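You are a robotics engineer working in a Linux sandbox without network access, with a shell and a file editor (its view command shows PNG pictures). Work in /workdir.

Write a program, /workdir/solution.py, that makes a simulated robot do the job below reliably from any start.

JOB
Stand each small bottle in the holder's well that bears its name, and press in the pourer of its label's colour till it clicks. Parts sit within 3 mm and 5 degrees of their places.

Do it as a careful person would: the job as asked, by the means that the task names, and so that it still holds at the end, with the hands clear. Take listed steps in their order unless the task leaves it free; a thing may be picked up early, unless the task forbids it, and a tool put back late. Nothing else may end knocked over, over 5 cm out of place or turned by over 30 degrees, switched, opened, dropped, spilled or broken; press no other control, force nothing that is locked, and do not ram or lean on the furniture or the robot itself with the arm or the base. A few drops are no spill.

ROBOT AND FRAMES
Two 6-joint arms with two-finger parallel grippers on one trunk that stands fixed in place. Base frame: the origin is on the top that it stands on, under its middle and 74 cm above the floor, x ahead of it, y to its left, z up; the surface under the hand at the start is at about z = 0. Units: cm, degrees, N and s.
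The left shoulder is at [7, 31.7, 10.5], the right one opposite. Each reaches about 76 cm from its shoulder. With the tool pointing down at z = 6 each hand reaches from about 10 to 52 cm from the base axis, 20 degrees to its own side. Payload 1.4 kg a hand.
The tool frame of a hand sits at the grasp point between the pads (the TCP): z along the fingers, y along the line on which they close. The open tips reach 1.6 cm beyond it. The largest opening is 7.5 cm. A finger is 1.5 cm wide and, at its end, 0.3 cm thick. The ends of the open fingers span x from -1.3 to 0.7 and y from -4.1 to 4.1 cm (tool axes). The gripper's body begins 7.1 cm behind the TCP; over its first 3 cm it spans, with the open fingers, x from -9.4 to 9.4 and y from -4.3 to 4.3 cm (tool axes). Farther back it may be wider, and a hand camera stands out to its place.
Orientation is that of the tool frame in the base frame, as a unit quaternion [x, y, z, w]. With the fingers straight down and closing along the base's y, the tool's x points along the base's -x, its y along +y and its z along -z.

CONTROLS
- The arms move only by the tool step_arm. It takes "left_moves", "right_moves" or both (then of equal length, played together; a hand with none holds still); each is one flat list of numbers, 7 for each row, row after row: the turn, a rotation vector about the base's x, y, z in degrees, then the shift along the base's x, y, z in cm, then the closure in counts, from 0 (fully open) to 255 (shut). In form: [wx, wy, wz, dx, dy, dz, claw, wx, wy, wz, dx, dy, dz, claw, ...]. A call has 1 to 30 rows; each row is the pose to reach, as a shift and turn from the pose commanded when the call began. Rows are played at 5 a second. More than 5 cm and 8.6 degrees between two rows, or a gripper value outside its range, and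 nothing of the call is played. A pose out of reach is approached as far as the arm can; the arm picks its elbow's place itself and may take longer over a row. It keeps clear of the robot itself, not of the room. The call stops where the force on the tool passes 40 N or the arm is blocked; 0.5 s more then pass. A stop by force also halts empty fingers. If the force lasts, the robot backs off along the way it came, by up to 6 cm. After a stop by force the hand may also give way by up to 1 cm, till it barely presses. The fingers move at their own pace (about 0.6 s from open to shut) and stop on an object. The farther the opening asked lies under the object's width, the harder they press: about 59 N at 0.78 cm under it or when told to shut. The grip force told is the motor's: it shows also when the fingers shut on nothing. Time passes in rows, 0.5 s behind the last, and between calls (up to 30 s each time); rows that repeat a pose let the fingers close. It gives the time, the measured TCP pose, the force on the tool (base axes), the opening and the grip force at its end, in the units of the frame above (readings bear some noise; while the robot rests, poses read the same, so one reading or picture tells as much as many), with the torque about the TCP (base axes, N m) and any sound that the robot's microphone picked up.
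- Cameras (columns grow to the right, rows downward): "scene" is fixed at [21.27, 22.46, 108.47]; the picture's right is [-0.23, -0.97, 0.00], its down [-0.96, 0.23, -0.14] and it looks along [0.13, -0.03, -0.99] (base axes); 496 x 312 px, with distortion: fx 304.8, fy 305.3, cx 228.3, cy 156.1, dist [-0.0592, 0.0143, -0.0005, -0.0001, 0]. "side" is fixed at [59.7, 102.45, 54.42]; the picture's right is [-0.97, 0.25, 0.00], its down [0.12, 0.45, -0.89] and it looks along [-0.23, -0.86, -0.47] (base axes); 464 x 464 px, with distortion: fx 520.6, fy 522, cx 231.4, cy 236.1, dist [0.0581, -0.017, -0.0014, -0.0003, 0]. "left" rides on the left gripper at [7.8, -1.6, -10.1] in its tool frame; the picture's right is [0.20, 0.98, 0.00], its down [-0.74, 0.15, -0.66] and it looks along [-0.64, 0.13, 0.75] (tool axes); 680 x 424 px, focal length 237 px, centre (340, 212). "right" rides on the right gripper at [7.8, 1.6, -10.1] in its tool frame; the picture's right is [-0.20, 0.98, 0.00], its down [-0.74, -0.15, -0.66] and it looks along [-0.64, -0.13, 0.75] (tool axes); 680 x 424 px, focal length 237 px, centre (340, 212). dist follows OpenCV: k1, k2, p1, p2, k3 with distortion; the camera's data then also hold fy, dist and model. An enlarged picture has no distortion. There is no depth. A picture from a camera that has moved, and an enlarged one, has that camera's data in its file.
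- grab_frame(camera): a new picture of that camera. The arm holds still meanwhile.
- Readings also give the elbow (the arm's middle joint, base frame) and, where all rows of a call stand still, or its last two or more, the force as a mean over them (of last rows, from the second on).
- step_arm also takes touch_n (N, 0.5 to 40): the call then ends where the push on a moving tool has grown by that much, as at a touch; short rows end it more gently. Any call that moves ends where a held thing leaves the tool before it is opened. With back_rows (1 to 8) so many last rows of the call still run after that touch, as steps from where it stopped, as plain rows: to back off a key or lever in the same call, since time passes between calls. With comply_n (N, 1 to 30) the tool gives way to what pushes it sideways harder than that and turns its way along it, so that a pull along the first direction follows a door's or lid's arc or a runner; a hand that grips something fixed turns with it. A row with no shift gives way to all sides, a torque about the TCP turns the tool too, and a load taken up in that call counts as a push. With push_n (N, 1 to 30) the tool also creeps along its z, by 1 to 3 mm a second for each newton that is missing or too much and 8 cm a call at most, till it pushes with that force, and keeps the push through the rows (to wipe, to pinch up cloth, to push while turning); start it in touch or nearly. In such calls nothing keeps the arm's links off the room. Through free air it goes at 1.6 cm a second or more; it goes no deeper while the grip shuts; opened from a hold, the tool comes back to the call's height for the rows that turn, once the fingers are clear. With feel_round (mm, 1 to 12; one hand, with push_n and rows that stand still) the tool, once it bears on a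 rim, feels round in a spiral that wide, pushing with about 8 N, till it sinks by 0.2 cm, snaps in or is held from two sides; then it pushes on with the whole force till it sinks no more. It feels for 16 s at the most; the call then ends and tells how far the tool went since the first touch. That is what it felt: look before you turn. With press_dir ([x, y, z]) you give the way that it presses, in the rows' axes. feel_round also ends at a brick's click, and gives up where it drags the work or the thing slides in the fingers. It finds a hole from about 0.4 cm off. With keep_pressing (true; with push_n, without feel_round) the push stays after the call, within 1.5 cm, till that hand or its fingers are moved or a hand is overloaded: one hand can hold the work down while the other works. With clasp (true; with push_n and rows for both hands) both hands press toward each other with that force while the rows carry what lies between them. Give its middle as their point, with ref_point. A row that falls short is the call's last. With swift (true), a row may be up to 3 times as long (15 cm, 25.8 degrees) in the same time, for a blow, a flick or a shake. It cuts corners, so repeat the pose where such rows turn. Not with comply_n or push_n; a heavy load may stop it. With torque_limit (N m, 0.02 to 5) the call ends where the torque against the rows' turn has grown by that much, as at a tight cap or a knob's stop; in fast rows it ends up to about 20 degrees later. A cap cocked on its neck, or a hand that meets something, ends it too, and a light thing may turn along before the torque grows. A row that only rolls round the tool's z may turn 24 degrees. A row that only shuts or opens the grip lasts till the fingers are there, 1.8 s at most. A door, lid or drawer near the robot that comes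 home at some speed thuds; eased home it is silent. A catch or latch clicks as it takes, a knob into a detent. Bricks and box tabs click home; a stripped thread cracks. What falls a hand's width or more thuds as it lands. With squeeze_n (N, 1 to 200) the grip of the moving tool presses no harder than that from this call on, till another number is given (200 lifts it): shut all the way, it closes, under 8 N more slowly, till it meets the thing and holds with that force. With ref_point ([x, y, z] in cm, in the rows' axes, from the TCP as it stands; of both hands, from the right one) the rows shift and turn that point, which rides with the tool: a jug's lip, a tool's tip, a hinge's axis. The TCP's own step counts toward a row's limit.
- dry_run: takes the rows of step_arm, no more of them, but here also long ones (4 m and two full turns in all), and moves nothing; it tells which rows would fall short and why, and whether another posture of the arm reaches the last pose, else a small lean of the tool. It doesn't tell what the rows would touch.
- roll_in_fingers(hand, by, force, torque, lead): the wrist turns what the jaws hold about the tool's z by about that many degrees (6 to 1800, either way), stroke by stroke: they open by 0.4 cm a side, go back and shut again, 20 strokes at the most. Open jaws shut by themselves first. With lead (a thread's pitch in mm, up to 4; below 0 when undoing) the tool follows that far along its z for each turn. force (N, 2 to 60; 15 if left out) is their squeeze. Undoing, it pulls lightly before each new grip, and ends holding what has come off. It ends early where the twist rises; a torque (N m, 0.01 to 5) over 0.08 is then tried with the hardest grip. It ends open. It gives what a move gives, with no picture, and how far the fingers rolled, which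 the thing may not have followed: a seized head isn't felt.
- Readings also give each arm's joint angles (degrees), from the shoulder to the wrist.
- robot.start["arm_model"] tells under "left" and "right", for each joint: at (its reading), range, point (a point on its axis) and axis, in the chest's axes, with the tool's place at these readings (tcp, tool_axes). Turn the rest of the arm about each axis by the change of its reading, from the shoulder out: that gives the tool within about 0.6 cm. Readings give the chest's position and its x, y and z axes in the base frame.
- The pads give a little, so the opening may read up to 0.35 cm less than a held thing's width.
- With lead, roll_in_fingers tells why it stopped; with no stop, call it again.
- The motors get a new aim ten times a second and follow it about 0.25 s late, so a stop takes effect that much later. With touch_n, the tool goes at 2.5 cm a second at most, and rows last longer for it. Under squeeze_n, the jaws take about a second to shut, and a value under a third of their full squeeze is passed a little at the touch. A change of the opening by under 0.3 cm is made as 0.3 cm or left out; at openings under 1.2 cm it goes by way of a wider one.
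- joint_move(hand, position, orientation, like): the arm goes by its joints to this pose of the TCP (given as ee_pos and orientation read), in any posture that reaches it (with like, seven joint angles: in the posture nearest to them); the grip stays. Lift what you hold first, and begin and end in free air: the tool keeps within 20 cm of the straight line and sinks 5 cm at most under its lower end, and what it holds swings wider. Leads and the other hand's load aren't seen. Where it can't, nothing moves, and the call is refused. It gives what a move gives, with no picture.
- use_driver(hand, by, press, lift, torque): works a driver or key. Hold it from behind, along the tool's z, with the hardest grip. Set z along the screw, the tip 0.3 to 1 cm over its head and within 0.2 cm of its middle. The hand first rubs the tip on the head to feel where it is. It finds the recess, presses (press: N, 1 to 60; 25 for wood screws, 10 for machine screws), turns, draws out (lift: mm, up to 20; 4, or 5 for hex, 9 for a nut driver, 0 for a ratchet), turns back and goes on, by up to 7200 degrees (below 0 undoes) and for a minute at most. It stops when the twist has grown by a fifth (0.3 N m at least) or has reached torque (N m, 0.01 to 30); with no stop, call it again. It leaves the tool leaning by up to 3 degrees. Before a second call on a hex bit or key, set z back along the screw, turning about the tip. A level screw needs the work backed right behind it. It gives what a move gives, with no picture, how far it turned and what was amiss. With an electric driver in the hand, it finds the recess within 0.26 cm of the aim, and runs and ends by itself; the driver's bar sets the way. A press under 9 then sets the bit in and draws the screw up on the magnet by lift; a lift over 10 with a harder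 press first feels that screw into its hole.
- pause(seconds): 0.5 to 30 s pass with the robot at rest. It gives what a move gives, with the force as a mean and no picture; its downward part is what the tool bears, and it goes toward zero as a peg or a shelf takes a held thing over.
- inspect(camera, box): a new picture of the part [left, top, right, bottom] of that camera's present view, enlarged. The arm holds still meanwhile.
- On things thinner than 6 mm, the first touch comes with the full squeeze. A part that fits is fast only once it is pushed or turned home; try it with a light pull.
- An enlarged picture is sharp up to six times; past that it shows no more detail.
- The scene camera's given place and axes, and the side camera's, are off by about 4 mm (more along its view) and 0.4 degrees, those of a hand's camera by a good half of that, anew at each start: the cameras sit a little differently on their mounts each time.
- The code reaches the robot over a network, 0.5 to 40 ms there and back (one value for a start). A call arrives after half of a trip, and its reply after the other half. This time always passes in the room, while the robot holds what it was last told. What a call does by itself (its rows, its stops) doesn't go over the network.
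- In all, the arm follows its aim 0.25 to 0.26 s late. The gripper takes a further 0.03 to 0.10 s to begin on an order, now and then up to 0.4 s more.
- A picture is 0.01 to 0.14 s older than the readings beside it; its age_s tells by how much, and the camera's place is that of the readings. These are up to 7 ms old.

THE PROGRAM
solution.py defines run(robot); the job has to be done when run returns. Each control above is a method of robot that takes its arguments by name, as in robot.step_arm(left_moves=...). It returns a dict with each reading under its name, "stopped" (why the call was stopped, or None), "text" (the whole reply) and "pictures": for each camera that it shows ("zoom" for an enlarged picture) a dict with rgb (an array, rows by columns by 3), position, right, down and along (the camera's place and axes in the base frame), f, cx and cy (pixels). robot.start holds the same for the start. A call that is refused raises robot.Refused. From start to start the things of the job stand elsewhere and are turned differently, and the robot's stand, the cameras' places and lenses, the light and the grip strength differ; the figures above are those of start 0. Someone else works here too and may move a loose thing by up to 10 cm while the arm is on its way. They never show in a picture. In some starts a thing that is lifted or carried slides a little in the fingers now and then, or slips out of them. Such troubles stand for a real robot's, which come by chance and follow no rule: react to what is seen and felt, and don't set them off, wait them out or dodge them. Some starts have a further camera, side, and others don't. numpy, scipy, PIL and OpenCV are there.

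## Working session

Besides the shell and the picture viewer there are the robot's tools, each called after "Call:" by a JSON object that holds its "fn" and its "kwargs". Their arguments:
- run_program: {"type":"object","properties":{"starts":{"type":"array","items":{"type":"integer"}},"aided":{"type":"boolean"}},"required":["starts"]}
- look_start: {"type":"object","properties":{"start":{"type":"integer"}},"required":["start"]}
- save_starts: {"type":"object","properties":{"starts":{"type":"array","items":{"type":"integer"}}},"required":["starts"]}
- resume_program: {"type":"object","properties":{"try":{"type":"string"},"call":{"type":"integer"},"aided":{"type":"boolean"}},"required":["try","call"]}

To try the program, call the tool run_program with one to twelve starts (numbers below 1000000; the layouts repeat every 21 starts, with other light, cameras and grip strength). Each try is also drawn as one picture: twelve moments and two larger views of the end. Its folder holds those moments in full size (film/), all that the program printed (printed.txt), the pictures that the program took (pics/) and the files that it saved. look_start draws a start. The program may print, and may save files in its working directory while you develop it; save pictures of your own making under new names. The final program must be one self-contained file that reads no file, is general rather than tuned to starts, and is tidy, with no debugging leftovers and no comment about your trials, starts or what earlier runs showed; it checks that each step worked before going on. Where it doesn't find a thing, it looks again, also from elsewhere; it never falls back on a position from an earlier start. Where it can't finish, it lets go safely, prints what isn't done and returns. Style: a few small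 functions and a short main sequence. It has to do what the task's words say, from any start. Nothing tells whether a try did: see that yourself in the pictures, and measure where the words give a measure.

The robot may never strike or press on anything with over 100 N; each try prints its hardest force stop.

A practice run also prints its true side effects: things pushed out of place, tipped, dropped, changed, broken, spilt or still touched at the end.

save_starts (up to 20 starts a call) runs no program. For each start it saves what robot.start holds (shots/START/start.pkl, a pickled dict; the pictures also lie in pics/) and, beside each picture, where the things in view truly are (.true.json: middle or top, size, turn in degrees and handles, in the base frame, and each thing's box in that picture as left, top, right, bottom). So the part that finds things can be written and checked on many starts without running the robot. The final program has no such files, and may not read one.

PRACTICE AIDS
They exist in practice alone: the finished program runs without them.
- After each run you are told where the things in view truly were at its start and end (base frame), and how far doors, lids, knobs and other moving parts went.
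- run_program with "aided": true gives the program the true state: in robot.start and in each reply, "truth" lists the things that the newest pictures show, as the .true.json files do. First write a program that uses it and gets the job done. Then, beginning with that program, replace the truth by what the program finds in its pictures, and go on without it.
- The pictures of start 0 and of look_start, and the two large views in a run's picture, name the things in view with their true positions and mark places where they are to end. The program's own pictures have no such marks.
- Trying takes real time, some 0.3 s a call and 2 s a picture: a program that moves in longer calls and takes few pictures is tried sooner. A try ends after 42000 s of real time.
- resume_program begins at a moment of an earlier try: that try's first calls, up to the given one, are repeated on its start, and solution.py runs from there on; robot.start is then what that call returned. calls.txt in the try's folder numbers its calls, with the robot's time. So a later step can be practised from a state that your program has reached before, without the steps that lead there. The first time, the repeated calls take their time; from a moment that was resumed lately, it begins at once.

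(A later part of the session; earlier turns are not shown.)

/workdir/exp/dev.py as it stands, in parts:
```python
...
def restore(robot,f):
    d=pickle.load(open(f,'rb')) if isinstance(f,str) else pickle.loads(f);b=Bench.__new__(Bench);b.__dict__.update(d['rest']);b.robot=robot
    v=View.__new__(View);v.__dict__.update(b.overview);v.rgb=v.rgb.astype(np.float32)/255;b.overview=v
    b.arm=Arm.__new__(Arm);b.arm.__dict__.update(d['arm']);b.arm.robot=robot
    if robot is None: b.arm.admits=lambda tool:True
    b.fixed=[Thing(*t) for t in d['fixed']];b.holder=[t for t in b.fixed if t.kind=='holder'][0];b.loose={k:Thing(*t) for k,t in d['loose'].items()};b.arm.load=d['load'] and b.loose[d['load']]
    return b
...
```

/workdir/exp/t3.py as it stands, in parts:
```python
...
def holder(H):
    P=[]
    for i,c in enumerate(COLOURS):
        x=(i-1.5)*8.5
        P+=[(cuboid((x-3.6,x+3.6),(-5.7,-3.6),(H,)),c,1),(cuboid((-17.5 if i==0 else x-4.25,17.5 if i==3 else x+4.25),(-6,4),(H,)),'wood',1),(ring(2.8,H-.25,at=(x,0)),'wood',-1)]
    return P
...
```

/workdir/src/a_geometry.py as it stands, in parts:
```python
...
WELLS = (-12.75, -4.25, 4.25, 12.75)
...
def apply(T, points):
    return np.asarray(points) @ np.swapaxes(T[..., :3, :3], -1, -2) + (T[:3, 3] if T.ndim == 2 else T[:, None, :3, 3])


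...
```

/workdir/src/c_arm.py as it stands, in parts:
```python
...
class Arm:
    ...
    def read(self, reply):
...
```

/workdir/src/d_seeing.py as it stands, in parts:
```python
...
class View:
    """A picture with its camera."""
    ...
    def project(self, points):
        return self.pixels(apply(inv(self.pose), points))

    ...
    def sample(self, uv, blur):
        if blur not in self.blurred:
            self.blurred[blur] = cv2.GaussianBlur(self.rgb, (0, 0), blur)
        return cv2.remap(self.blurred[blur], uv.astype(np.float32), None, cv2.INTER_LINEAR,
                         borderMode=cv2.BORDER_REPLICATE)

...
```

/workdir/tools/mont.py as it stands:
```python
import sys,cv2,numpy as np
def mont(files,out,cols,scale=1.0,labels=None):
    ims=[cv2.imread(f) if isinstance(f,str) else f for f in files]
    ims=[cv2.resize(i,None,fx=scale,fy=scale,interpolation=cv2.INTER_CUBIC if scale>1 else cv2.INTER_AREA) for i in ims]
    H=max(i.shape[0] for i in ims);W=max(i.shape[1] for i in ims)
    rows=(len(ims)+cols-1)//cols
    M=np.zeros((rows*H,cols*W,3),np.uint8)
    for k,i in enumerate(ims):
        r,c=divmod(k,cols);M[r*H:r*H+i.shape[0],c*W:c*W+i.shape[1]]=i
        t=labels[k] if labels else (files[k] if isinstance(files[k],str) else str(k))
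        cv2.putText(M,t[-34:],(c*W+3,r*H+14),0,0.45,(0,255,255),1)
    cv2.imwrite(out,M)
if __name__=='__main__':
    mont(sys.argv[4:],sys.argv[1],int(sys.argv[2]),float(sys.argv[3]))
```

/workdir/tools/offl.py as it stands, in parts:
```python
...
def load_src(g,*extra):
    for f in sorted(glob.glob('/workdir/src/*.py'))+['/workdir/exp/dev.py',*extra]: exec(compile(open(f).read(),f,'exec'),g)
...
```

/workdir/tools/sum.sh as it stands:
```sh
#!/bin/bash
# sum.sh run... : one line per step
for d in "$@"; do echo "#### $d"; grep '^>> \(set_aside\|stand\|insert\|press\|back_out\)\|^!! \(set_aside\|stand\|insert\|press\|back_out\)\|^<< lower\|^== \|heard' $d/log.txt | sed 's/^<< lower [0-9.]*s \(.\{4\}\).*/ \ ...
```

```bash
cd /workdir; tools/sum.sh runs/033_start{56,63,68,71,77,79} | sed 's/the arm was stopped: stopped in row [0-9]* ([a-z]* hand): the held thing left the tool; the commanded pose is[a-z ]*/SLIP/g'; python3 tools/mont.py v/m.jpg 3 1 $(ls runs/033_start66/pics/*.png | grep -v /000_ | head -9)
```

```text
#### runs/033_start56
 [survey 70s] | set_aside orangeP !!the orangeP is not where it was | back_out [survey 36s] | set_aside orangeP !!the orangeP has moved | back_out [survey 32s] | set_aside orangeP 0.99 | set_aside greenP 0.82 | set_aside redP 1.00 | stand blueB 3.11 | stand orangeB 2.91 | stand greenB 3.01 | stand redB 2.95 | insert blueP 2.16 | press blueP 'snap' | insert orangeP 2.21 | press orangeP 'snap' | insert greenP 2.15 | press greenP 'snap' | insert redP 2.35 | press redP 'snap'== end 879s 681 calls
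#### runs/033_start63
 [survey 84s] | set_aside blueP 1.10 | set_aside orangeP 1.04 !!the orangeP is not where it was | back_out [survey 34s] | set_aside greenP 1.12 | set_aside redP 1.17 | stand blueB 2.94 | stand orangeB 2.97 | stand greenB 2.93 | stand redB 2.92 | insert blueP 2.27 | press blueP 'snap' | insert orangeP 2.31 | press orangeP 'snap' | insert greenP 2.39 | press greenP 'snap' | insert redP 2.43 | press redP 'snap'== end 766s 614 calls
#### runs/033_start68
 [survey 82s] | set_aside greenP !!the greenP is not where it was | back_out [survey 40s] | set_aside redP 0.90 | stand blueB !!SLIP| back_out [survey 63s] | stand blueB !!the blueB is not where it was | back_out [survey 66s] | stand blueB !!the blueB is not where it was | back_out [survey 68s] | stand blueB !!the blueB is not where it was | back_out [survey 80s] | stand blueB !!the blueB is not where it was | back_out [survey 76s] | set_aside orangeB 0.44 | stand orangeB 2.96 | stand greenB 2.90 | stand redB 2.97 | set_aside greenP 0.95 | set_aside orangeP 0.85 | insert orangeP 2.32 | press orangeP 'snap' | insert greenP 2.24 | set_aside blueP 0.88 | press greenP 'snap' | insert redP 2.34 | press redP 'snap'== end 1140s 773 calls
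#### runs/033_start71
 [survey 76s] | set_aside blueP !!there is no way to reach the blueP | set_aside orangeP 0.93 | set_aside blueP 1.02 | set_aside greenP 1.06 | set_aside redP 0.91 | stand blueB 0.87 0.84 2.94 | stand orangeB 2.90 | stand greenB 2.98 | stand redB 2.85 | insert blueP 0.47 0.41 2.12 | press blueP 'snap' | insert orangeP 0.67 2.20 | press orangeP 'snap' | insert greenP 2.19 | press greenP 'snap' | insert redP 2.32 | press redP 'snap'== end 932s 863 calls
#### runs/033_start77
 [survey 83s] | set_aside orangeP !!the orangeP is not where it was | back_out [survey 38s] | set_aside orangeP !!there is no way to reach the orangeP | set_aside greenP 0.88 | set_aside orangeP !!there is no way to reach the orangeP | set_aside redP 0.80 | set_aside orangeP !!there is no way to reach the orangeP | stand blueB 2.79 | set_aside orangeP !!there is no way to reach the orangeP | stand orangeB 2.92 | set_aside orangeP !!there is no way to reach the orangeP | stand greenB 2.90 | set_aside orangeP !!there is no way to reach the orangeP | stand redB 3.06 | set_aside orangeP !!there is no way to reach the orangeP | insert blueP 2.32 | set_aside orangeP !!there is no way to reach the orangeP | press blueP 'snap' | set_aside orangeP !!there is no way to reach the orangeP | insert orangeP !!there is no way to reach the orangeP | insert greenP 2.15 | set_aside orangeP !!there is no way to reach the orangeP | insert orangeP !!there is no way to reach the orangeP | press greenP 'snap' | set_aside orangeP !!there is no way to reach the orangeP | insert orangeP !!there is no way to reach the orangeP | insert redP 2.30 | set_aside orangeP !!there is no way to reach the orangeP | insert orangeP !!there is no way to reach the orangeP | press redP 'snap' | set_aside orangeP !!there is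 no way to reach the orangeP | insert orangeP !!there is no way to reach the orangeP== end 750s 527 calls
#### runs/033_start79
 [survey 86s] | set_aside blueP 1.01 | set_aside redP 0.96 | stand blueB 2.92 | stand orangeB 2.91 | stand greenB 2.91 | stand redB 2.82 | insert blueP 2.15 | press blueP 'snap' | insert orangeP 2.21 | press orangeP 'snap' | insert greenP !!the fingers missed the greenP | back_out [survey 23s] | insert greenP 2.36 | press greenP 'snap' | insert redP 2.33 | press redP 'snap'== end 822s 869 calls
```

View /workdir/v/m.jpg

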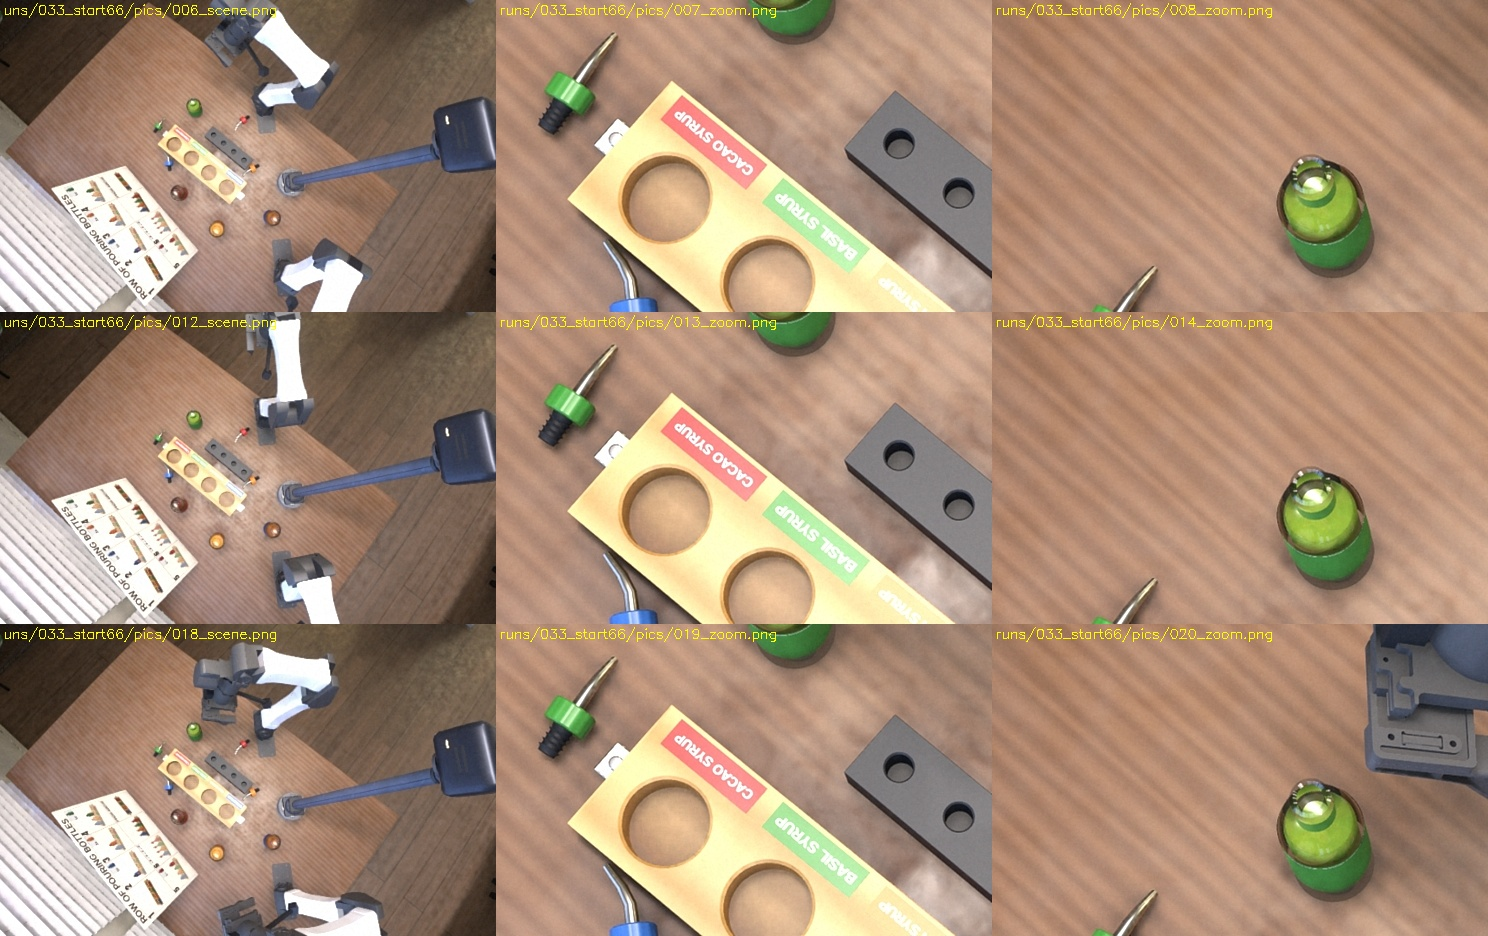

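View /workdir/runs/033_start68/film.png

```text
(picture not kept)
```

```bash
cd /workdir; cat tools/util.py | head -30; cat > exp/t46.py <<'E'
from tools.offl import *
load_src(globals());G=globals()
def view_of(f):
    j=json.load(open(f[:-4]+'.json'));j['rgb']=cv2.imread(f)[...,::-1];return View(j)
HOLD={}
scenes=[]
for run in sorted(glob.glob('runs/03*')):
    s=int(run.split('start')[1]);st=sorted(glob.glob(run+'/state*.pkl'))
    if st: HOLD[s%21]=restore(None,st[0]).holder.pose
    f=[x for x in sorted(glob.glob(run+'/pics/*_scene.png')) if '000_' not in x]
    if f: scenes.append((s,f[0]))
scenes+=[(int(d.split('/')[1]),d+'/pics/000_scene.png') for d in sorted(glob.glob('shots/*'))]
E
cat > /tmp/x.py <<'E'
exec(open('exp/t46.py').read())
print(sorted(HOLD))
for s,f in scenes:
    if 'runs' not in f or s%21 not in HOLD: continue
    v=view_of(f);H=HOLD[s%21]
    g=lambda P:np.median(cv2.cvtColor(v.sample(v.project(apply(H,P))[None],0.7),cv2.COLOR_RGB2HSV)[0],0)
    print(s,'wood',g([(x,y,3.4) for x in (-8.5,0,8.5) for y in (-2,0,2.5)]),'well',g([(x,0,1) for x in WELLS]),'table',g([(x,y,0) for x in (-12,0,12) for y in (8,-20)]),'lab',*[g([(x+d,-4.65,3.4) for d in (-3,3)]) for x in WELLS[:2]])
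E
python3 - < /tmp/x.py
```

```text
import pickle,sys,cv2,glob,json
sys.path.insert(0,'/workdir/tools');sys.path.insert(0,'/workdir/exp')
from mont import mont
import numpy as np
np.set_printoptions(precision=2,suppress=True,linewidth=170)
def loadpic(f):
    p=json.load(open(f[:-4]+'.json'));p={k:(np.array(v) if isinstance(v,list) else v) for k,v in p.items()}
    p['rgb']=cv2.imread(f)[...,::-1].copy();return p
def pix(p,X):
    d=np.array(X,float)-p['position'];x=(d@p['right'])/(d@p['along']);y=(d@p['down'])/(d@p['along'])
    if 'dist' in p:
        r2=x*x+y*y;k=1+p['dist'][0]*r2+p['dist'][1]*r2*r2;x,y=x*k,y*k
    return p['cx']+p['f']*x,p['cy']+p.get('fy',p['f'])*y,d@p['along']
def rect(p,o,ex,ey,xr,yr,s):
    xs=np.arange(xr[0],xr[1],1/s);ys=np.arange(yr[1],yr[0],-1/s)
    X=np.array(o)+xs[None,:,None]*np.array(ex)+ys[:,None,None]*np.array(ey)
    u,v,_=pix(p,X);im=cv2.remap(p['rgb'][...,::-1].copy(),(u-.5).astype('f'),(v-.5).astype('f'),cv2.INTER_CUBIC)
    im=(255*(im/255)**.7).astype(np.uint8)
    for x in range(int(xr[0]),int(xr[1])+1):
        for y in range(int(yr[0]),int(yr[1])+1): cv2.circle(im,(int((x-xr[0])*s),int((yr[1]-y)*s)),1 if x%5 or y%5 else 3,(255,255,0),-1)
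    return im
[0, 1, 2, 3, 5, 6, 7, 8, 10, 11, 12, 13, 14, 15, 16, 17, 18, 19]
45 wood [35.58  0.34  0.89] well [28.95  0.31  0.64] table [16.01  0.2   0.56] lab [220.55   0.24   0.94] [27.81  0.29  0.96]
48 wood [33.41  0.39  0.93] well [26.35  0.4   0.57] table [23.19  0.28  0.56] lab [187.68   0.13   0.7 ] [28.71  0.51  0.92]
50 wood [35.41  0.35  0.96] well [28.53  0.2   0.66] table [37.66  0.26  0.68] lab [118.46   0.16   0.95] [136.26   0.13   0.77]
52 wood [32.87  0.39  0.75] well [25.89  0.39  0.51] table [18.56  0.27  0.46] lab [135.49   0.25   0.72] [29.26  0.44  0.82]
53 wood [33.    0.37  0.88] well [27.17  0.35  0.63] table [16.83  0.15  0.47] lab [224.09   0.25   0.91] [24.19  0.39  0.98]
42 wood [30.91  0.43  0.69] well [24.71  0.39  0.45] table [16.31  0.28  0.38] lab [123.93   0.27   0.7 ] [24.99  0.49  0.8 ]
43 wood [32.02  0.47  1.  ] well [26.38  0.48  0.73] table [20.2   0.39  0.66] lab [226.88   0.12   0.87] [36.35  0.4   0.95]
49 wood [34.33  0.41  0.77] well [29.05  0.38  0.54] table [18.86  0.26  0.45] lab [231.75   0.22   0.74] [25.61  0.52  0.87]
54 wood [36.    0.39  0.96] well [31.13  0.37  0.72] table [24.23  0.33  0.6 ] lab [227.68   0.1    0.93] [34.43  0.27  0.99]
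55 wood [31.63  0.44  0.83] well [28.01  0.42  0.6 ] table [15.31  0.21  0.47] lab [227.32   0.23   0.82] [24.02  0.48  0.95]
56 wood [200.03   0.07   0.64] well [257.06   0.04   0.64] table [18.12  0.24  0.5 ] lab [272.17   0.15   0.63] [264.73   0.04   0.59]
57 wood [36.17  0.39  0.81] well [31.92  0.37  0.55] table [23.98  0.28  0.49] lab [125.37   0.2    0.85] [30.42  0.39  0.93]
58 wood [28.42  0.42  0.82] well [24.02  0.37  0.52] table [17.68  0.31  0.49] lab [17.21  0.31  0.46] [19.73  0.34  0.48]
59 wood [31.38  0.43  0.83] well [24.52  0.48  0.59] table [21.18  0.3   0.48] lab [231.55   0.21   0.82] [23.62  0.45  0.94]
60 wood [30.38  0.46  0.83] well [25.69  0.44  0.59] table [18.11  0.33  0.52] lab [230.45   0.23   0.81] [26.14  0.39  0.98]
61 wood [32.93  0.41  0.99] well [26.77  0.44  0.74] table [16.12  0.32  0.62] lab [231.04   0.16   0.88] [31.24  0.37  0.99]
56 wood [29.75  0.39  0.79] well [25.68  0.36  0.59] table [11.39  0.21  0.44] lab [126.82   0.32   0.92] [40.03  0.3   0.84]
57 wood [37.12  0.39  0.89] well [31.43  0.39  0.6 ] table [24.68  0.31  0.55] lab [125.86   0.2    0.87] [31.82  0.38  0.95]
63 wood [33.41  0.44  0.82] well [29.97  0.42  0.6 ] table [22.52  0.31  0.48] lab [225.04   0.22   0.84] [26.41  0.41  0.97]
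65 wood [34.29  0.39  0.76] well [29.64  0.36  0.54] table [22.6   0.3   0.44] lab [227.81   0.21   0.82] [23.78  0.4   0.92]
66 wood [45.23  0.28  0.99] well [28.55  0.33  0.86] table [21.46  0.29  0.75] lab [130.77   0.1    0.99] [58.93  0.16  0.99]
68 wood [36.59  0.3   0.84] well [29.9   0.28  0.61] table [250.68   0.13   0.49] lab [211.49   0.26   0.94] [27.72  0.3   0.96]
69 wood [36.91  0.34  0.96] well [29.52  0.38  0.72] table [268.21   0.14   0.48] lab [219.57   0.19   0.93] [32.08  0.33  0.98]
71 wood [37.44  0.29  0.92] well [29.41  0.28  0.68] table [221.66   0.13   0.49] lab [220.52   0.24   0.92] [29.04  0.33  0.98]
73 wood [33.31  0.4   0.77] well [28.29  0.39  0.55] table [18.21  0.28  0.47] lab [225.56   0.26   0.87] [22.48  0.43  0.94]
77 wood [31.77  0.41  0.92] well [27.34  0.39  0.66] table [20.36  0.27  0.57] lab [230.02   0.23   0.88] [27.18  0.42  0.99]
78 wood [33.94  0.4   0.89] well [29.71  0.37  0.63] table [16.76  0.27  0.51] lab [222.04   0.22   0.89] [30.01  0.35  0.97]
79 wood [33.63  0.4   0.83] well [28.12  0.39  0.55] table [17.92  0.25  0.49] lab [225.36   0.26   0.89] [25.21  0.42  0.96]
```

```bash
cd /workdir; wc -l src/*.py; cat src/a_geometry.py src/b_things.py
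```

```text
   88 src/a_geometry.py
  101 src/b_things.py
  293 src/c_arm.py
  296 src/d_seeing.py
  115 src/e_looking.py
  100 src/f_bench.py
  274 src/g_moves.py
  160 src/h_job.py
 1427 total
"""Stand four bottles in their named wells and press a pourer of the same colour into each.

Lengths are in cm and angles in degrees. A pose is a 4 x 4 matrix in the base frame.
"""
import itertools
from collections import Counter, namedtuple
from contextlib import suppress
from dataclasses import dataclass

import cv2
import numpy as np
from numpy.linalg import inv, norm
from scipy.optimize import least_squares
from scipy.sparse.csgraph import dijkstra
from scipy.spatial.transform import Rotation

COLOURS = ("blue", "orange", "green", "red")  # in the leaflet's order
WELLS = (-12.75, -4.25, 4.25, 12.75)
HOLDER_TOP, WELL_FLOOR, WELL_RADIUS = 3.4, 1.0, 2.8
BLOCK_TOP = 2.8
MOUTH = 11.8  # above the bottle's foot
CORK, COLLAR = 2.0, 2.75  # the cork's length and the collar's middle, from the cork's end
UP = np.array([0.0, 0.0, 1.0])
RANDOM = np.random.default_rng(0)


class Setback(Exception):
    """A step did not work out; it can be tried anew after another look."""


class NoWay(Setback):
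    """A step cannot be begun as things stand; nothing has been touched."""


# ---------------------------------------------------------------- geometry

def pose(place=(0, 0, 0), turn=(0, 0, 0)):
    """A pose from a place and a rotation vector or matrix."""
    T = np.eye(4)
    T[:3, 3] = place
    T[:3, :3] = turn if np.ndim(turn) == 2 else cv2.Rodrigues(np.radians(np.array(turn, float)))[0]
    return T


def apply(T, points):
    return np.asarray(points) @ np.swapaxes(T[..., :3, :3], -1, -2) + (T[:3, 3] if T.ndim == 2 else T[:, None, :3, 3])


def nudged(T, change):
    """T, shifted by change[:3] and turned about its own origin by change[3:]."""
    return pose(T[:3, 3] + change[:3], change[3:]) @ pose(turn=T[:3, :3])


def gap(A, B):
    """The change that takes pose A to pose B."""
    return np.r_[B[:3, 3] - A[:3, 3], Rotation.from_matrix(B[:3, :3] @ A[:3, :3].T).as_rotvec(degrees=True)]


def raised(T, height):
    return pose(height * UP) @ T


def aligned(T, goal):
    """The pose with goal's place and axis that is turned least from T."""
    return pose(goal[:3, 3], Rotation.align_vectors([goal[:3, 2]], [T[:3, 2]])[0].as_matrix() @ T[:3, :3])


def unit(v):
    return v / (norm(v, axis=-1, keepdims=True) + 1e-9)


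def tilt(T):
    return np.degrees(np.arccos(np.clip(T[2, 2], -1, 1)))


def ramp(x, low, high):
    return np.clip((x - low) / (high - low), 0, 1)


def ring(radius, z, x=0.0, corners=32):
    a = (np.arange(corners) + 0.5) * 2 * np.pi / corners
    return np.c_[x + radius * np.cos(a), radius * np.sin(a), np.full(corners, z)]


def cuboid(xs, ys, zs):
    return np.array(list(itertools.product(xs, ys, zs)), float)


# ---------------------------------------------------------------- things

@dataclass(eq=False)
class Thing:
    kind: str
    pose: np.ndarray
    colour: object = None  # for the holder, the colours of its four name labels
    votes: object = 0  # for a pourer, what speaks for each turn of its spout, in steps of 10 degrees

    def __str__(self):
        return f"{self.colour} {self.kind}"

    def middle(self):
        return apply(self.pose, MIDDLES.get(self.kind, 0) * UP)


SEAT = pose((MOUTH - CORK) * UP)  # of a pourer, in its bottle's frame
LYING = pose((-COLLAR, 0, 1.5), (0, 90, 0))  # a pourer on the table
TABLE = Thing("level", pose())
CROWD = Thing("level", pose(MOUTH * UP))  # above it, nothing is in the way that has yet to be found


# A convex part of one shade. Its form is "solid", "hole" (the shade is round it), or one that is given by two
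# rings: "drum", or "band" if its ends are of another shade.
Patch = namedtuple("Patch", "corners shade form roughness", defaults=("solid", 0))


def outlines(thing):
    """The patches that a thing shows."""
    c = thing.colour
    if thing.kind == "bottle":
        return [Patch(np.r_[ring(2.73, 2.5), ring(2.73, 6.85)], c, "band"),
                Patch(np.r_[ring(1.28, 9.52), ring(1.28, 10.8)], c, "drum")]
    if thing.kind == "pourer":
        return [Patch(np.r_[ring(1.48, 2.04), ring(1.48, 3.46)], c, "drum", 0.05),
                Patch(np.r_[ring(0.58, 0.0), ring(0.615, 0.25), ring(0.615, CORK)], "dark")]
    if thing.kind == "block":
        return [Patch(cuboid((-10, 10), (-2.5, 2.5), (0, BLOCK_TOP)), "slate")]
    if thing.kind == "fingers":
        return [Patch(FINGER * [1, side, 1], "slate") for side in (-1, 1)]
    if thing.kind == "leaflet":
        return [Patch(np.array([[x, y, z] for x in (-21, 21) for y, z in ((0, 0.3), (15.1, 26.5))]), "paper")]
    patches = []
    for x, label, ends in zip(WELLS, c, ((-17.5, -8.5), (-8.5, 0), (0, 8.5), (8.5, 17.5))):
        patches += [Patch(cuboid((x - 3.6, x + 3.6), (-5.7, -3.6), [HOLDER_TOP]), label),
                    Patch(cuboid(ends, (-6, 4), [HOLDER_TOP]), "wood"),
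                    Patch(ring(WELL_RADIUS, HOLDER_TOP - 0.25, x), "wood", "hole")]
    return patches


def moved(thing, change):
    """A thing's pose after a shift and a turn about its middle."""
    middle = pose(MIDDLES.get(thing.kind, 0) * UP)
    return nudged(thing.pose @ middle, change) @ inv(middle)


MIDDLES = {"pourer": COLLAR, "bottle": 6}
FINGER = np.array([(0.6, 3.76, 1.5), (0.6, 4, 1.45), (0.65, 4.41, -1), (-0.8, 3.76, 1.2), (-4.15, 3.76, -3.5)])
SPOUT = np.c_[[0, 0, 0.08, 0.22, 0.38, 0.55, 0.85, 1.12, 1.36], np.zeros(9), np.linspace(4.1, 7.7, 9)]
SPOUT_RADII = np.linspace(0.42, 0.26, 9)[:, None]
RESTS = ((1.5, 90), (1.7, 118), (2.65, 68), (3.65, 0), (4.6, 90), (13.6, 0), (15, 0))  # collar height, tilt
BALLS = {  # x, y, z, radius: stand-ins for a carried thing
    "bottle": np.array([[0, 0, 6.5, 2.9], [0, 0, 3, 2.9], [0, 0, 10.7, 1.5]]
                       + [[*p, 0.8] for p in ring(2.0, 0.8, corners=8)]),
    "pourer": np.array([[0, 0, 0.7, 0.75], [0, 0, COLLAR, 1.5], [0, 0, 4.7, 0.6], [0.5, 0, 6.3, 0.6],
                        [1.3, 0, 7.6, 0.5]])}


def solid(local, middle, half):
    """Distance of points from a box (three half sizes) or an upright cylinder (radius, half height)."""
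    d = np.abs(local - middle)
    if len(half) == 2:
        d = np.stack([np.hypot(d[..., 0], d[..., 1]), d[..., 2]], -1)
    d = d - half
    return norm(np.maximum(d, 0), axis=-1) + np.minimum(d.max(-1), 0)


def distance(thing, points):
    """Distance of points from a thing's surface."""
    p = apply(inv(thing.pose), points)
    if thing.kind == "bottle":
        return np.min([solid(p, (0, 0, 4.2), (2.75, 4.2)), solid(p, (0, 0, 8.6), (2.0, 0.4)),
                       solid(p, (0, 0, 10), (1.3, 1.8))], axis=0)
    if thing.kind == "pourer":
        return np.min([solid(p, (0, 0, 1), (0.77, 1)), solid(p, (0, 0, COLLAR), (1.5, 0.75))]
                      + [norm(p - point, axis=-1) - 0.45 for point in SPOUT[::2]], axis=0)
    if thing.kind == "block":
        return solid(p, (0, 0, 1.4), (10, 2.5, 1.4))
    if thing.kind == "leaflet":
        return np.minimum(solid(apply(pose(turn=(30, 0, 0)), p), (0, 10, 15), (21.5, 10.3, 16)), 16 - p[..., 1])
    if thing.kind == "level":
        return p[..., 2]
    if thing.kind == "pole":
        return np.minimum(solid(p, (0, 0, 5), (4.8, 5)), solid(p, (-1.5, 0, 50), (3.5, 50)))
    if thing.kind == "arm":
        return solid(p, (18, 0, 25), (28, 7, 25))
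    off_well = np.hypot(np.abs(np.abs(p[..., 0]) - 8.5) - 4.25, p[..., 1])
    hollow = np.minimum(WELL_RADIUS - off_well, p[..., 2] - WELL_FLOOR)
    return np.maximum(solid(p, (0, -1, 0), (17.5, 5, HOLDER_TOP)), hollow)
```

```bash
cd /workdir; cat src/c_arm.py
```

```text
# ---------------------------------------------------------------- the arm

# Joints: swivel, shoulder, elbow, wrist pitch, wrist yaw, roll. At zero the forearm is level and the tool
# points down. For each: its axis and its place in the link before it.
JOINTS = ((2, (0, 0, 0)), (1, (2, 0, 0)), (1, (0, 0, 26.4)), (1, (24.5, 0, 6)), (0, (0, 0, -7.4)), (2, (0, 0, 0)))
TOOL = pose((-4.4, 0, -16.63), (0, 180, 0))
LOWEST, HIGHEST = np.array([-146, -70, -68, -160, -86, -116]), np.array([146, 110, 75, -4, 86, 116])
SWEEP = np.array([0.6, 0.6, 0.5, 0.35, 0.3, 0.2])  # cm that the hand goes for each degree of a joint
SOFTNESS = 32.8 / np.array([80, 80, 80, 10, 10, 10])  # degrees of yield for each N cm of work per degree
PROBES = np.r_[np.zeros((1, 6)), np.eye(6)]  # each joint turned by a degree
FULL_OPENING = 7.5


def link_poses(base, q):
    """Poses of the six links and the tool, for one set of joint angles or many."""
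    q, T, poses = np.radians(q), base, []
    for (axis, place), angle in zip(JOINTS, q.T):
        step = np.tile(pose(place), q.shape[:-1] + (1, 1))
        i, j = (axis + 1) % 3, (axis + 2) % 3
        step[..., i, i] = step[..., j, j] = np.cos(angle)
        step[..., j, i], step[..., i, j] = np.sin(angle), -np.sin(angle)
        T = T @ step
        poses.append(T)
    return poses + [T @ TOOL]


def joint_angles(base, tool):
    """Joint angles for one tool pose or many; nan where it is too far."""
    W = inv(base) @ tool @ inv(TOOL)
    x, y, z = W[..., :3, 3].T
    swivel = np.arctan2(y, x)
    c, s = np.cos(swivel)[..., None], np.sin(swivel)[..., None]
    ahead, across = c * W[..., 0, :3] + s * W[..., 1, :3], c * W[..., 1, :3] - s * W[..., 0, :3]
    pitch = np.arctan2(ahead[..., 2], W[..., 2, 2])
    r, h = np.hypot(x, y) - 2 + 7.4 * np.sin(pitch), z + 7.4 * np.cos(pitch)
    upper, fore, span = 26.4, np.hypot(24.5, 6), np.hypot(r, h)
    with np.errstate(invalid="ignore"):
        shoulder = np.arctan2(r, h) - np.arccos((upper ** 2 + span ** 2 - fore ** 2) / (2 * upper * span))
        elbow = np.arccos((span ** 2 - upper ** 2 - fore ** 2) / (2 * upper * fore)) - np.arctan2(24.5, 6)
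    return np.degrees(np.stack([swivel, shoulder, elbow, pitch - shoulder - elbow,
                                -np.arcsin(np.clip(across[..., 2], -1, 1)),
                                np.arctan2(across[..., 0], across[..., 1])], -1))


def slack(q):
    """Degrees that are left to the nearest end of a joint's range."""
    return np.nan_to_num(np.minimum(q - LOWEST, HIGHEST - q).min(-1), nan=-99)


def hand_balls(opening, lens):
    """Balls (x, y, z, radius) that fill the hand, with more to spare the farther they are from the tips."""
    balls = [(x, side * (opening / 2 + r), z, r) for side in (-1, 1) for z, r, xs in (
        (1.45, 0.15, (-0.55, 0.55)), (0.3, 0.28, (-1.7, -0.6, 0.45)), (-1.2, 0.48, (-3, -1.4, 0.25)),
        (-3, 0.72, (-4.4, -2.2, 0)), (-5, 1.0, (-6.2, -3.2, -0.3)), (-6.4, 1.15, (-8.3, -5.7, -3, -0.4))) for x in xs]
    balls += [(*p, 1.5) for p in cuboid((-8, -5.5, -3, -0.5), (-3, 0, 3), [-8.4])]
    balls += [(-4.4, 0, z, 3.1) for z in (-11.5, -14.5, -17)]
    balls += [(x, lens[1, 3] * x / 8, -11.3, r) for x, r in ((1.5, 0.8), (4, 0.8), (6.5, 0.8), (8.8, 1.6))]
    balls = np.array(balls)
    balls[:, 3] += 0.08 * (1.45 - balls[:, 2])
    return balls


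LINK_BALLS = [np.array([(0, 0, -7, 5.5), (1, 0, 0, 5.5)]), np.array([(0, 0, z, 4.2) for z in (6, 11, 16, 21, 26)]),
              np.array([(x, 0, 6, 4.2) for x in (3, 8, 13, 18, 24)]), np.array([(4, 0, -3, 4.0), (6.8, 0, -7.4, 5.0)])]


class Arm:
    """One arm, with what is known of its errors. Its joint angles are those that the motors read."""

    def __init__(self, robot, hand):
        self.robot, self.hand, self.side = robot, hand, 1 if hand == "right" else -1
        start = robot.start
        self.base = pose(np.array(start["chest position"]) + [*start["arm_model"][hand]["point"][0][:2], 0])
        self.errors = np.zeros(15)  # of the joints' zeros, of the base's place and of the hand's pose
        self.drift = np.eye(4)  # what the last look has shown beyond these
        self.lag = np.outer([-1, 1], [0.25, 0.8, 0.8, 0.6, 0.65, 0.7])  # aim less reading, falling and rising
        self.claw, self.load, self.burden = 0, None, 0.0
        self.clicks = []  # where the hand was at each click
        self.read(start)
        self.aim = self.q.copy()
        self.lens = inv(self.tool()) @ View(start["pictures"][hand]).pose

    def read(self, reply):
        a = reply[self.hand + "_joint angles"]
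        q = np.array([self.side * a[0], a[1], a[3] - 90, a[4] - 90, self.side * (90 - a[5]), -self.side * a[6]])
        places = link_poses(self.base, q + PROBES)[-1][:, :3, 3]
        self.q = q + (reply[self.hand + "_ee_pos"] - places[0]) @ np.linalg.pinv(places[1:] - places[0])
        self.opening = reply[self.hand + "_opening"]
        self.force = np.array(reply.get(self.hand + "_mean force", reply[self.hand + "_contact_force"]))
        self.reply = reply
        if any(sound in str(reply.get("heard")) for sound in ("snap", "click")):
            self.clicks.append(self.tool()[:3, 3])

    def tool(self, q=None):
        """Where the tool truly is, or would be at the joint angles q."""
        e = self.errors
        q = self.q if q is None else q
        return link_poses(pose(e[6:9]) @ self.base, q + e[:6])[-1] @ pose(e[9:12], e[12:]) @ self.drift

    def solve(self, tool):
        e = self.errors
        return joint_angles(pose(e[6:9]) @ self.base, tool @ inv(pose(e[9:12], e[12:]) @ self.drift)) - e[:6]

    def rooms(self, qs, things, opening, load=None):
        """For each set of joint angles: the room in the joints' ranges, round the hand, and to each thing."""
        fit = slack(qs) > -3
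        rooms = np.full((len(qs), len(things) + 2), -9.0)
        if fit.any():
            links = link_poses(pose(self.errors[6:9]) @ self.base, qs[fit] + self.errors[:6])
            tool, balls = self.tool(qs[fit]), hand_balls(opening, self.lens)
            if load:
                balls = np.r_[balls, np.c_[apply(load.pose, BALLS[load.kind][:, :3]), BALLS[load.kind][:, 3]]]
            groups = [*zip(links, LINK_BALLS), (tool, balls)]
            points = np.hstack([apply(T, group[:, :3]) for T, group in groups])
            radii = np.concatenate([group[:, 3] for _, group in groups])
            own, hand = slice(0, 7), slice(-len(balls), None)
            apart = norm(points[:, hand, None] - points[:, None, own], axis=-1) - radii[own]
            rooms[fit] = np.transpose([slack(qs[fit]) + 2, (apart.min(2) - radii[hand]).min(1)]
                                      + [(distance(thing, points[:, 4:]) - radii[4:]).min(1) for thing in things])
        return rooms

    def clearance(self, qs, things, opening):
        return self.rooms(qs, things, opening).min(1)

    def give(self, q):
        """How far each joint yields to what bears down on the tool."""
        heights = link_poses(self.base, q + PROBES)[-1][:, 2, 3]
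        return self.burden * (heights[0] - heights[1:]) * SOFTNESS

    def play(self, aims):
        """Send one row for each set of joint angles."""
        for first in range(0, len(aims), 30):
            batch = np.array(aims[first:first + 30])
            origin = link_poses(self.base, self.aim)[-1]
            rows = [[*g[3:], *g[:3], self.claw] for g in (gap(origin, T) for T in link_poses(self.base, batch)[-1])]
            try:
                self.read(self.robot.step_arm(**{self.hand + "_moves": np.ravel(rows).tolist()}))
            except self.robot.Refused as refusal:
                raise Setback(f"a move was refused: {refusal}") from None
            self.aim = batch[-1]
            if self.reply["stopped"]:
                self.aim = self.q.copy()
                raise Setback(f"the arm was stopped: {self.reply['stopped']}")
            if "out of reach" in self.reply["text"]:
                self.aim = self.q.copy()
                with suppress(self.robot.Refused):  # the rows that follow start from a pose that must be known
                    self.read(self.robot.joint_move(hand=self.hand, position=self.reply[self.hand + "_ee_pos"],
                                                    orientation=self.reply[self.hand + "_orientation"]))
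                raise Setback("a move fell short")

    def admits(self, tool):
        """Whether the robot's own guard lets the hand come this near its body, with a little to spare."""
        inward = (self.base - tool)[:3, 3] * [1, 1, 0]
        if norm(inward) > 26 and norm(tool[:2, 3]) > 22:
            return True
        change = gap(*link_poses(self.base, np.array([self.aim, self.solve(pose(0.6 * unit(inward)) @ tool)]))[-1])
        row = [*change[3:], *change[:3], self.claw]
        return "no clear posture" not in self.robot.dry_run(**{self.hand + "_moves": row})["text"]

    def follow(self, path, speed=3.5):
        """Go through the joint angles of a path at up to speed cm a row, leading each joint by its friction."""
        path = np.vstack([self.q, path])
        lead, aims = np.clip(self.aim - self.q + self.give(self.q), *self.lag), [self.aim]
        for before, q in zip(path, path[1:]):
            lead = np.where(q - before > 0.01, self.lag[1], np.where(q - before < -0.01, self.lag[0], lead))
            aims += steps(aims[-1], q + lead - self.give(q))
        aims = np.clip(aims, LOWEST - 2, HIGHEST + 2)
        tools = link_poses(self.base, aims)[-1]
        lengths = [max(norm(g[:3]) / speed, norm(g[3:]) / (2 * speed), 1e-6) for g in map(gap, tools, tools[1:])]
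        done = np.r_[0, np.cumsum(lengths)]
        pace = np.minimum(1, 0.4 * np.minimum(np.arange(1, done[-1] + 3), np.arange(1, done[-1] + 3)[::-1]))
        marks = np.cumsum(pace) * done[-1] / pace.sum()
        self.play(list(np.array([np.interp(marks, done, joint) for joint in aims.T]).T) + [aims[-1]])
        self.learn(path[-1] - path[max(len(path) - 4, 0)], 0.6)

    def learn(self, change, rate):
        """Note how far the joints that have just made a change trail their aims."""
        way = (change > 0).astype(int)
        trail = np.clip(self.aim - self.q + self.give(self.q), -2, 2)
        news = rate * (np.abs(change) > 0.05) * (trail - self.lag[way, range(6)])
        self.lag += np.where(way == [[0], [1]], news, -0.5 * news)

    def held(self, q=None):
        """The pose of the load, or of the tool if there is none."""
        return self.tool(q) @ self.load.pose if self.load else self.tool(q)

    def settle(self, goal, within=0.1, tries=6, learning=0.6):
        """Bring the load or the tool to a pose close by. Each joint that moves adds scatter, so few are used."""
        choices = np.array(list(itertools.product((0, 1), repeat=6)))[:, None]
        for _ in range(tries):
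            misses = np.array([gap(T, goal) for T in self.held(self.q + PROBES)]) * [1, 1, 0.6, 0.05, 0.05, 0.02]
            slopes = (misses[0] - misses[1:]).T * choices
            changes = np.linalg.pinv(slopes, 0.003) @ misses[0]
            left = misses[0] - (slopes @ changes[..., None])[..., 0]
            best = ((left ** 2).sum(1) + 0.025 * (slopes ** 2).sum((1, 2)) + 2e-4 * (changes ** 2).sum(1)).argmin()
            if norm(misses[0]) < within or not best:
                break
            change = changes[best]
            aim = self.q + change + np.where(change < 0, *self.lag) - self.give(self.q)
            aim = np.where(choices[best, 0], aim, self.aim)
            self.play(steps(self.aim, aim, 6) + [aim])
            self.learn(change, learning)

    def glide(self, tool, speed=1.5):
        """Move the tool along a straight line, as far as the arm reaches."""
        path = self.solve(line(self.tool(), tool))[1:]
        within = np.logical_and.accumulate(slack(path) > -3)
        if within.any():
            self.follow(path[within], speed)

    def bear(self, q, force):
        """Stay at the joint angles q and press straight down with a force."""
        self.burden = -force
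        aim = q + self.lag.mean(0) - self.give(q)
        self.play(steps(self.aim, aim) + [aim] * 2)

    def grip(self, opening):
        self.claw = round(255 * (1 - opening / FULL_OPENING))
        self.play([self.aim] * 5)


def steps(start, goal, least=1):
    """Joint angles up to 2 degrees apart that lead to goal."""
    return list(np.linspace(start, goal, int(np.abs(goal - start).max() / 2) + least + 1)[1:])


def line(A, B):
    """Poses about 1 cm apart from A to B."""
    change = gap(A, B)
    count = int(max(norm(change[:3]), norm(change[3:]) / 4)) + 2
    return np.array([nudged(A, share * change) for share in np.linspace(0, 1, count)])


def route(nodes, tolls, scale, joints_of, rooms_of):
    """The cheapest free path from the first node to the second, by way of the others, as joint angles."""
    rooms = rooms_of(joints_of(nodes))
    keep = (rooms.min(1) > 2) | (np.arange(len(nodes)) < 2)
    nodes, tolls, rooms = nodes[keep], tolls[keep], np.minimum(rooms[keep] - 0.3, 1.5)
    lengths = norm((nodes[:, None] - nodes) * scale, axis=-1) + 3
    cost, paths = lengths * (1 + tolls[:, None] + tolls), {}
    while True:
        before = dijkstra(cost, directed=False, indices=0, return_predecessors=True)[1]
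        if before[1] < 0 or len(paths) > 2000:
            raise Setback("no free way was found")
        stops = [1]
        while stops[0]:
            stops.insert(0, before[stops[0]])
        legs = list(zip(stops, stops[1:]))
        for a, b in legs:
            if (a, b) not in paths:
                gone = np.linspace(0, lengths[a, b], int(lengths[a, b] / 1.5) + 2)[:, None]
                qs = paths[a, b] = joints_of(nodes[a] + gone / gone[-1] * (nodes[b] - nodes[a]))
                needed = np.minimum(1.5, np.minimum(rooms[a] + gone / 8, rooms[b] + gone[::-1] / 8))
                if (rooms_of(qs) < needed).any() or np.abs(np.diff(qs, axis=0)).max() > 30:
                    cost[a, b] = cost[b, a] = 0
        if all(cost[leg] for leg in legs):
            return np.vstack([paths[leg][1:] for leg in legs])


def travel(arm, goal, things):
    """Take the hand, and a pourer in it, to the joint angles goal, rather over things than between them."""
    nodes = arm.q + np.clip(RANDOM.uniform(-0.3, 1.3, (500, 1)), 0, 1) * (goal - arm.q)
    nodes += RANDOM.normal([0, -32, -8, -36, 0, 0], [16, 24, 24, 32, 26, 26], (500, 6)) * RANDOM.random((500, 1))
    nodes = np.vstack([arm.q, goal, nodes])
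    arm.follow(route(nodes, ramp(arm.tool(nodes)[:, 2, 3], 16, 8), SWEEP, lambda qs: qs,
                     lambda qs: arm.rooms(qs, things, arm.opening, arm.load)))
    arm.drift = np.eye(4)


def carry(arm, goal, things):
    """Take an upright bottle to the tool pose goal, without tipping it and as low as the way allows."""
    def polar(tool):
        foot = (tool @ arm.load.pose)[:3, 3]
        heading = heading_of(arm, foot)
        swing = (np.degrees(np.arctan2(-tool[0, 1], tool[1, 1])) - heading + 180) % 360 - 180
        return np.array([heading, norm((foot - arm.base[:3, 3])[:2]), foot[2], swing])

    def frame(node):
        return pose([*arm.base[:2, 3], 0], node[0] * UP) @ pose((node[1], 0, node[2]), node[3] * UP)

    ends = np.array([polar(arm.tool()), polar(goal)])
    held = inv(frame(ends[1])) @ goal
    nodes = ends[0] + RANDOM.random((600, 1)) * (ends[1] - ends[0]) + RANDOM.normal(0, [15, 11, 0, 15], (600, 4))
    nodes[:, 2] = 2.5 + 16 * RANDOM.random(600) ** 2
    arm.follow(route(np.vstack([ends, nodes]), np.zeros(602), [0.65, 1, 2, 0.3],
                     lambda nodes: arm.solve(np.array([frame(node) for node in nodes]) @ held),
                     lambda qs: arm.rooms(qs, things, arm.opening, arm.load)), 2.5)
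    arm.drift = np.eye(4)


def heading_of(arm, point):
    x, y = (point - arm.base[:3, 3])[:2]
    return np.degrees(np.arctan2(y, x))
```

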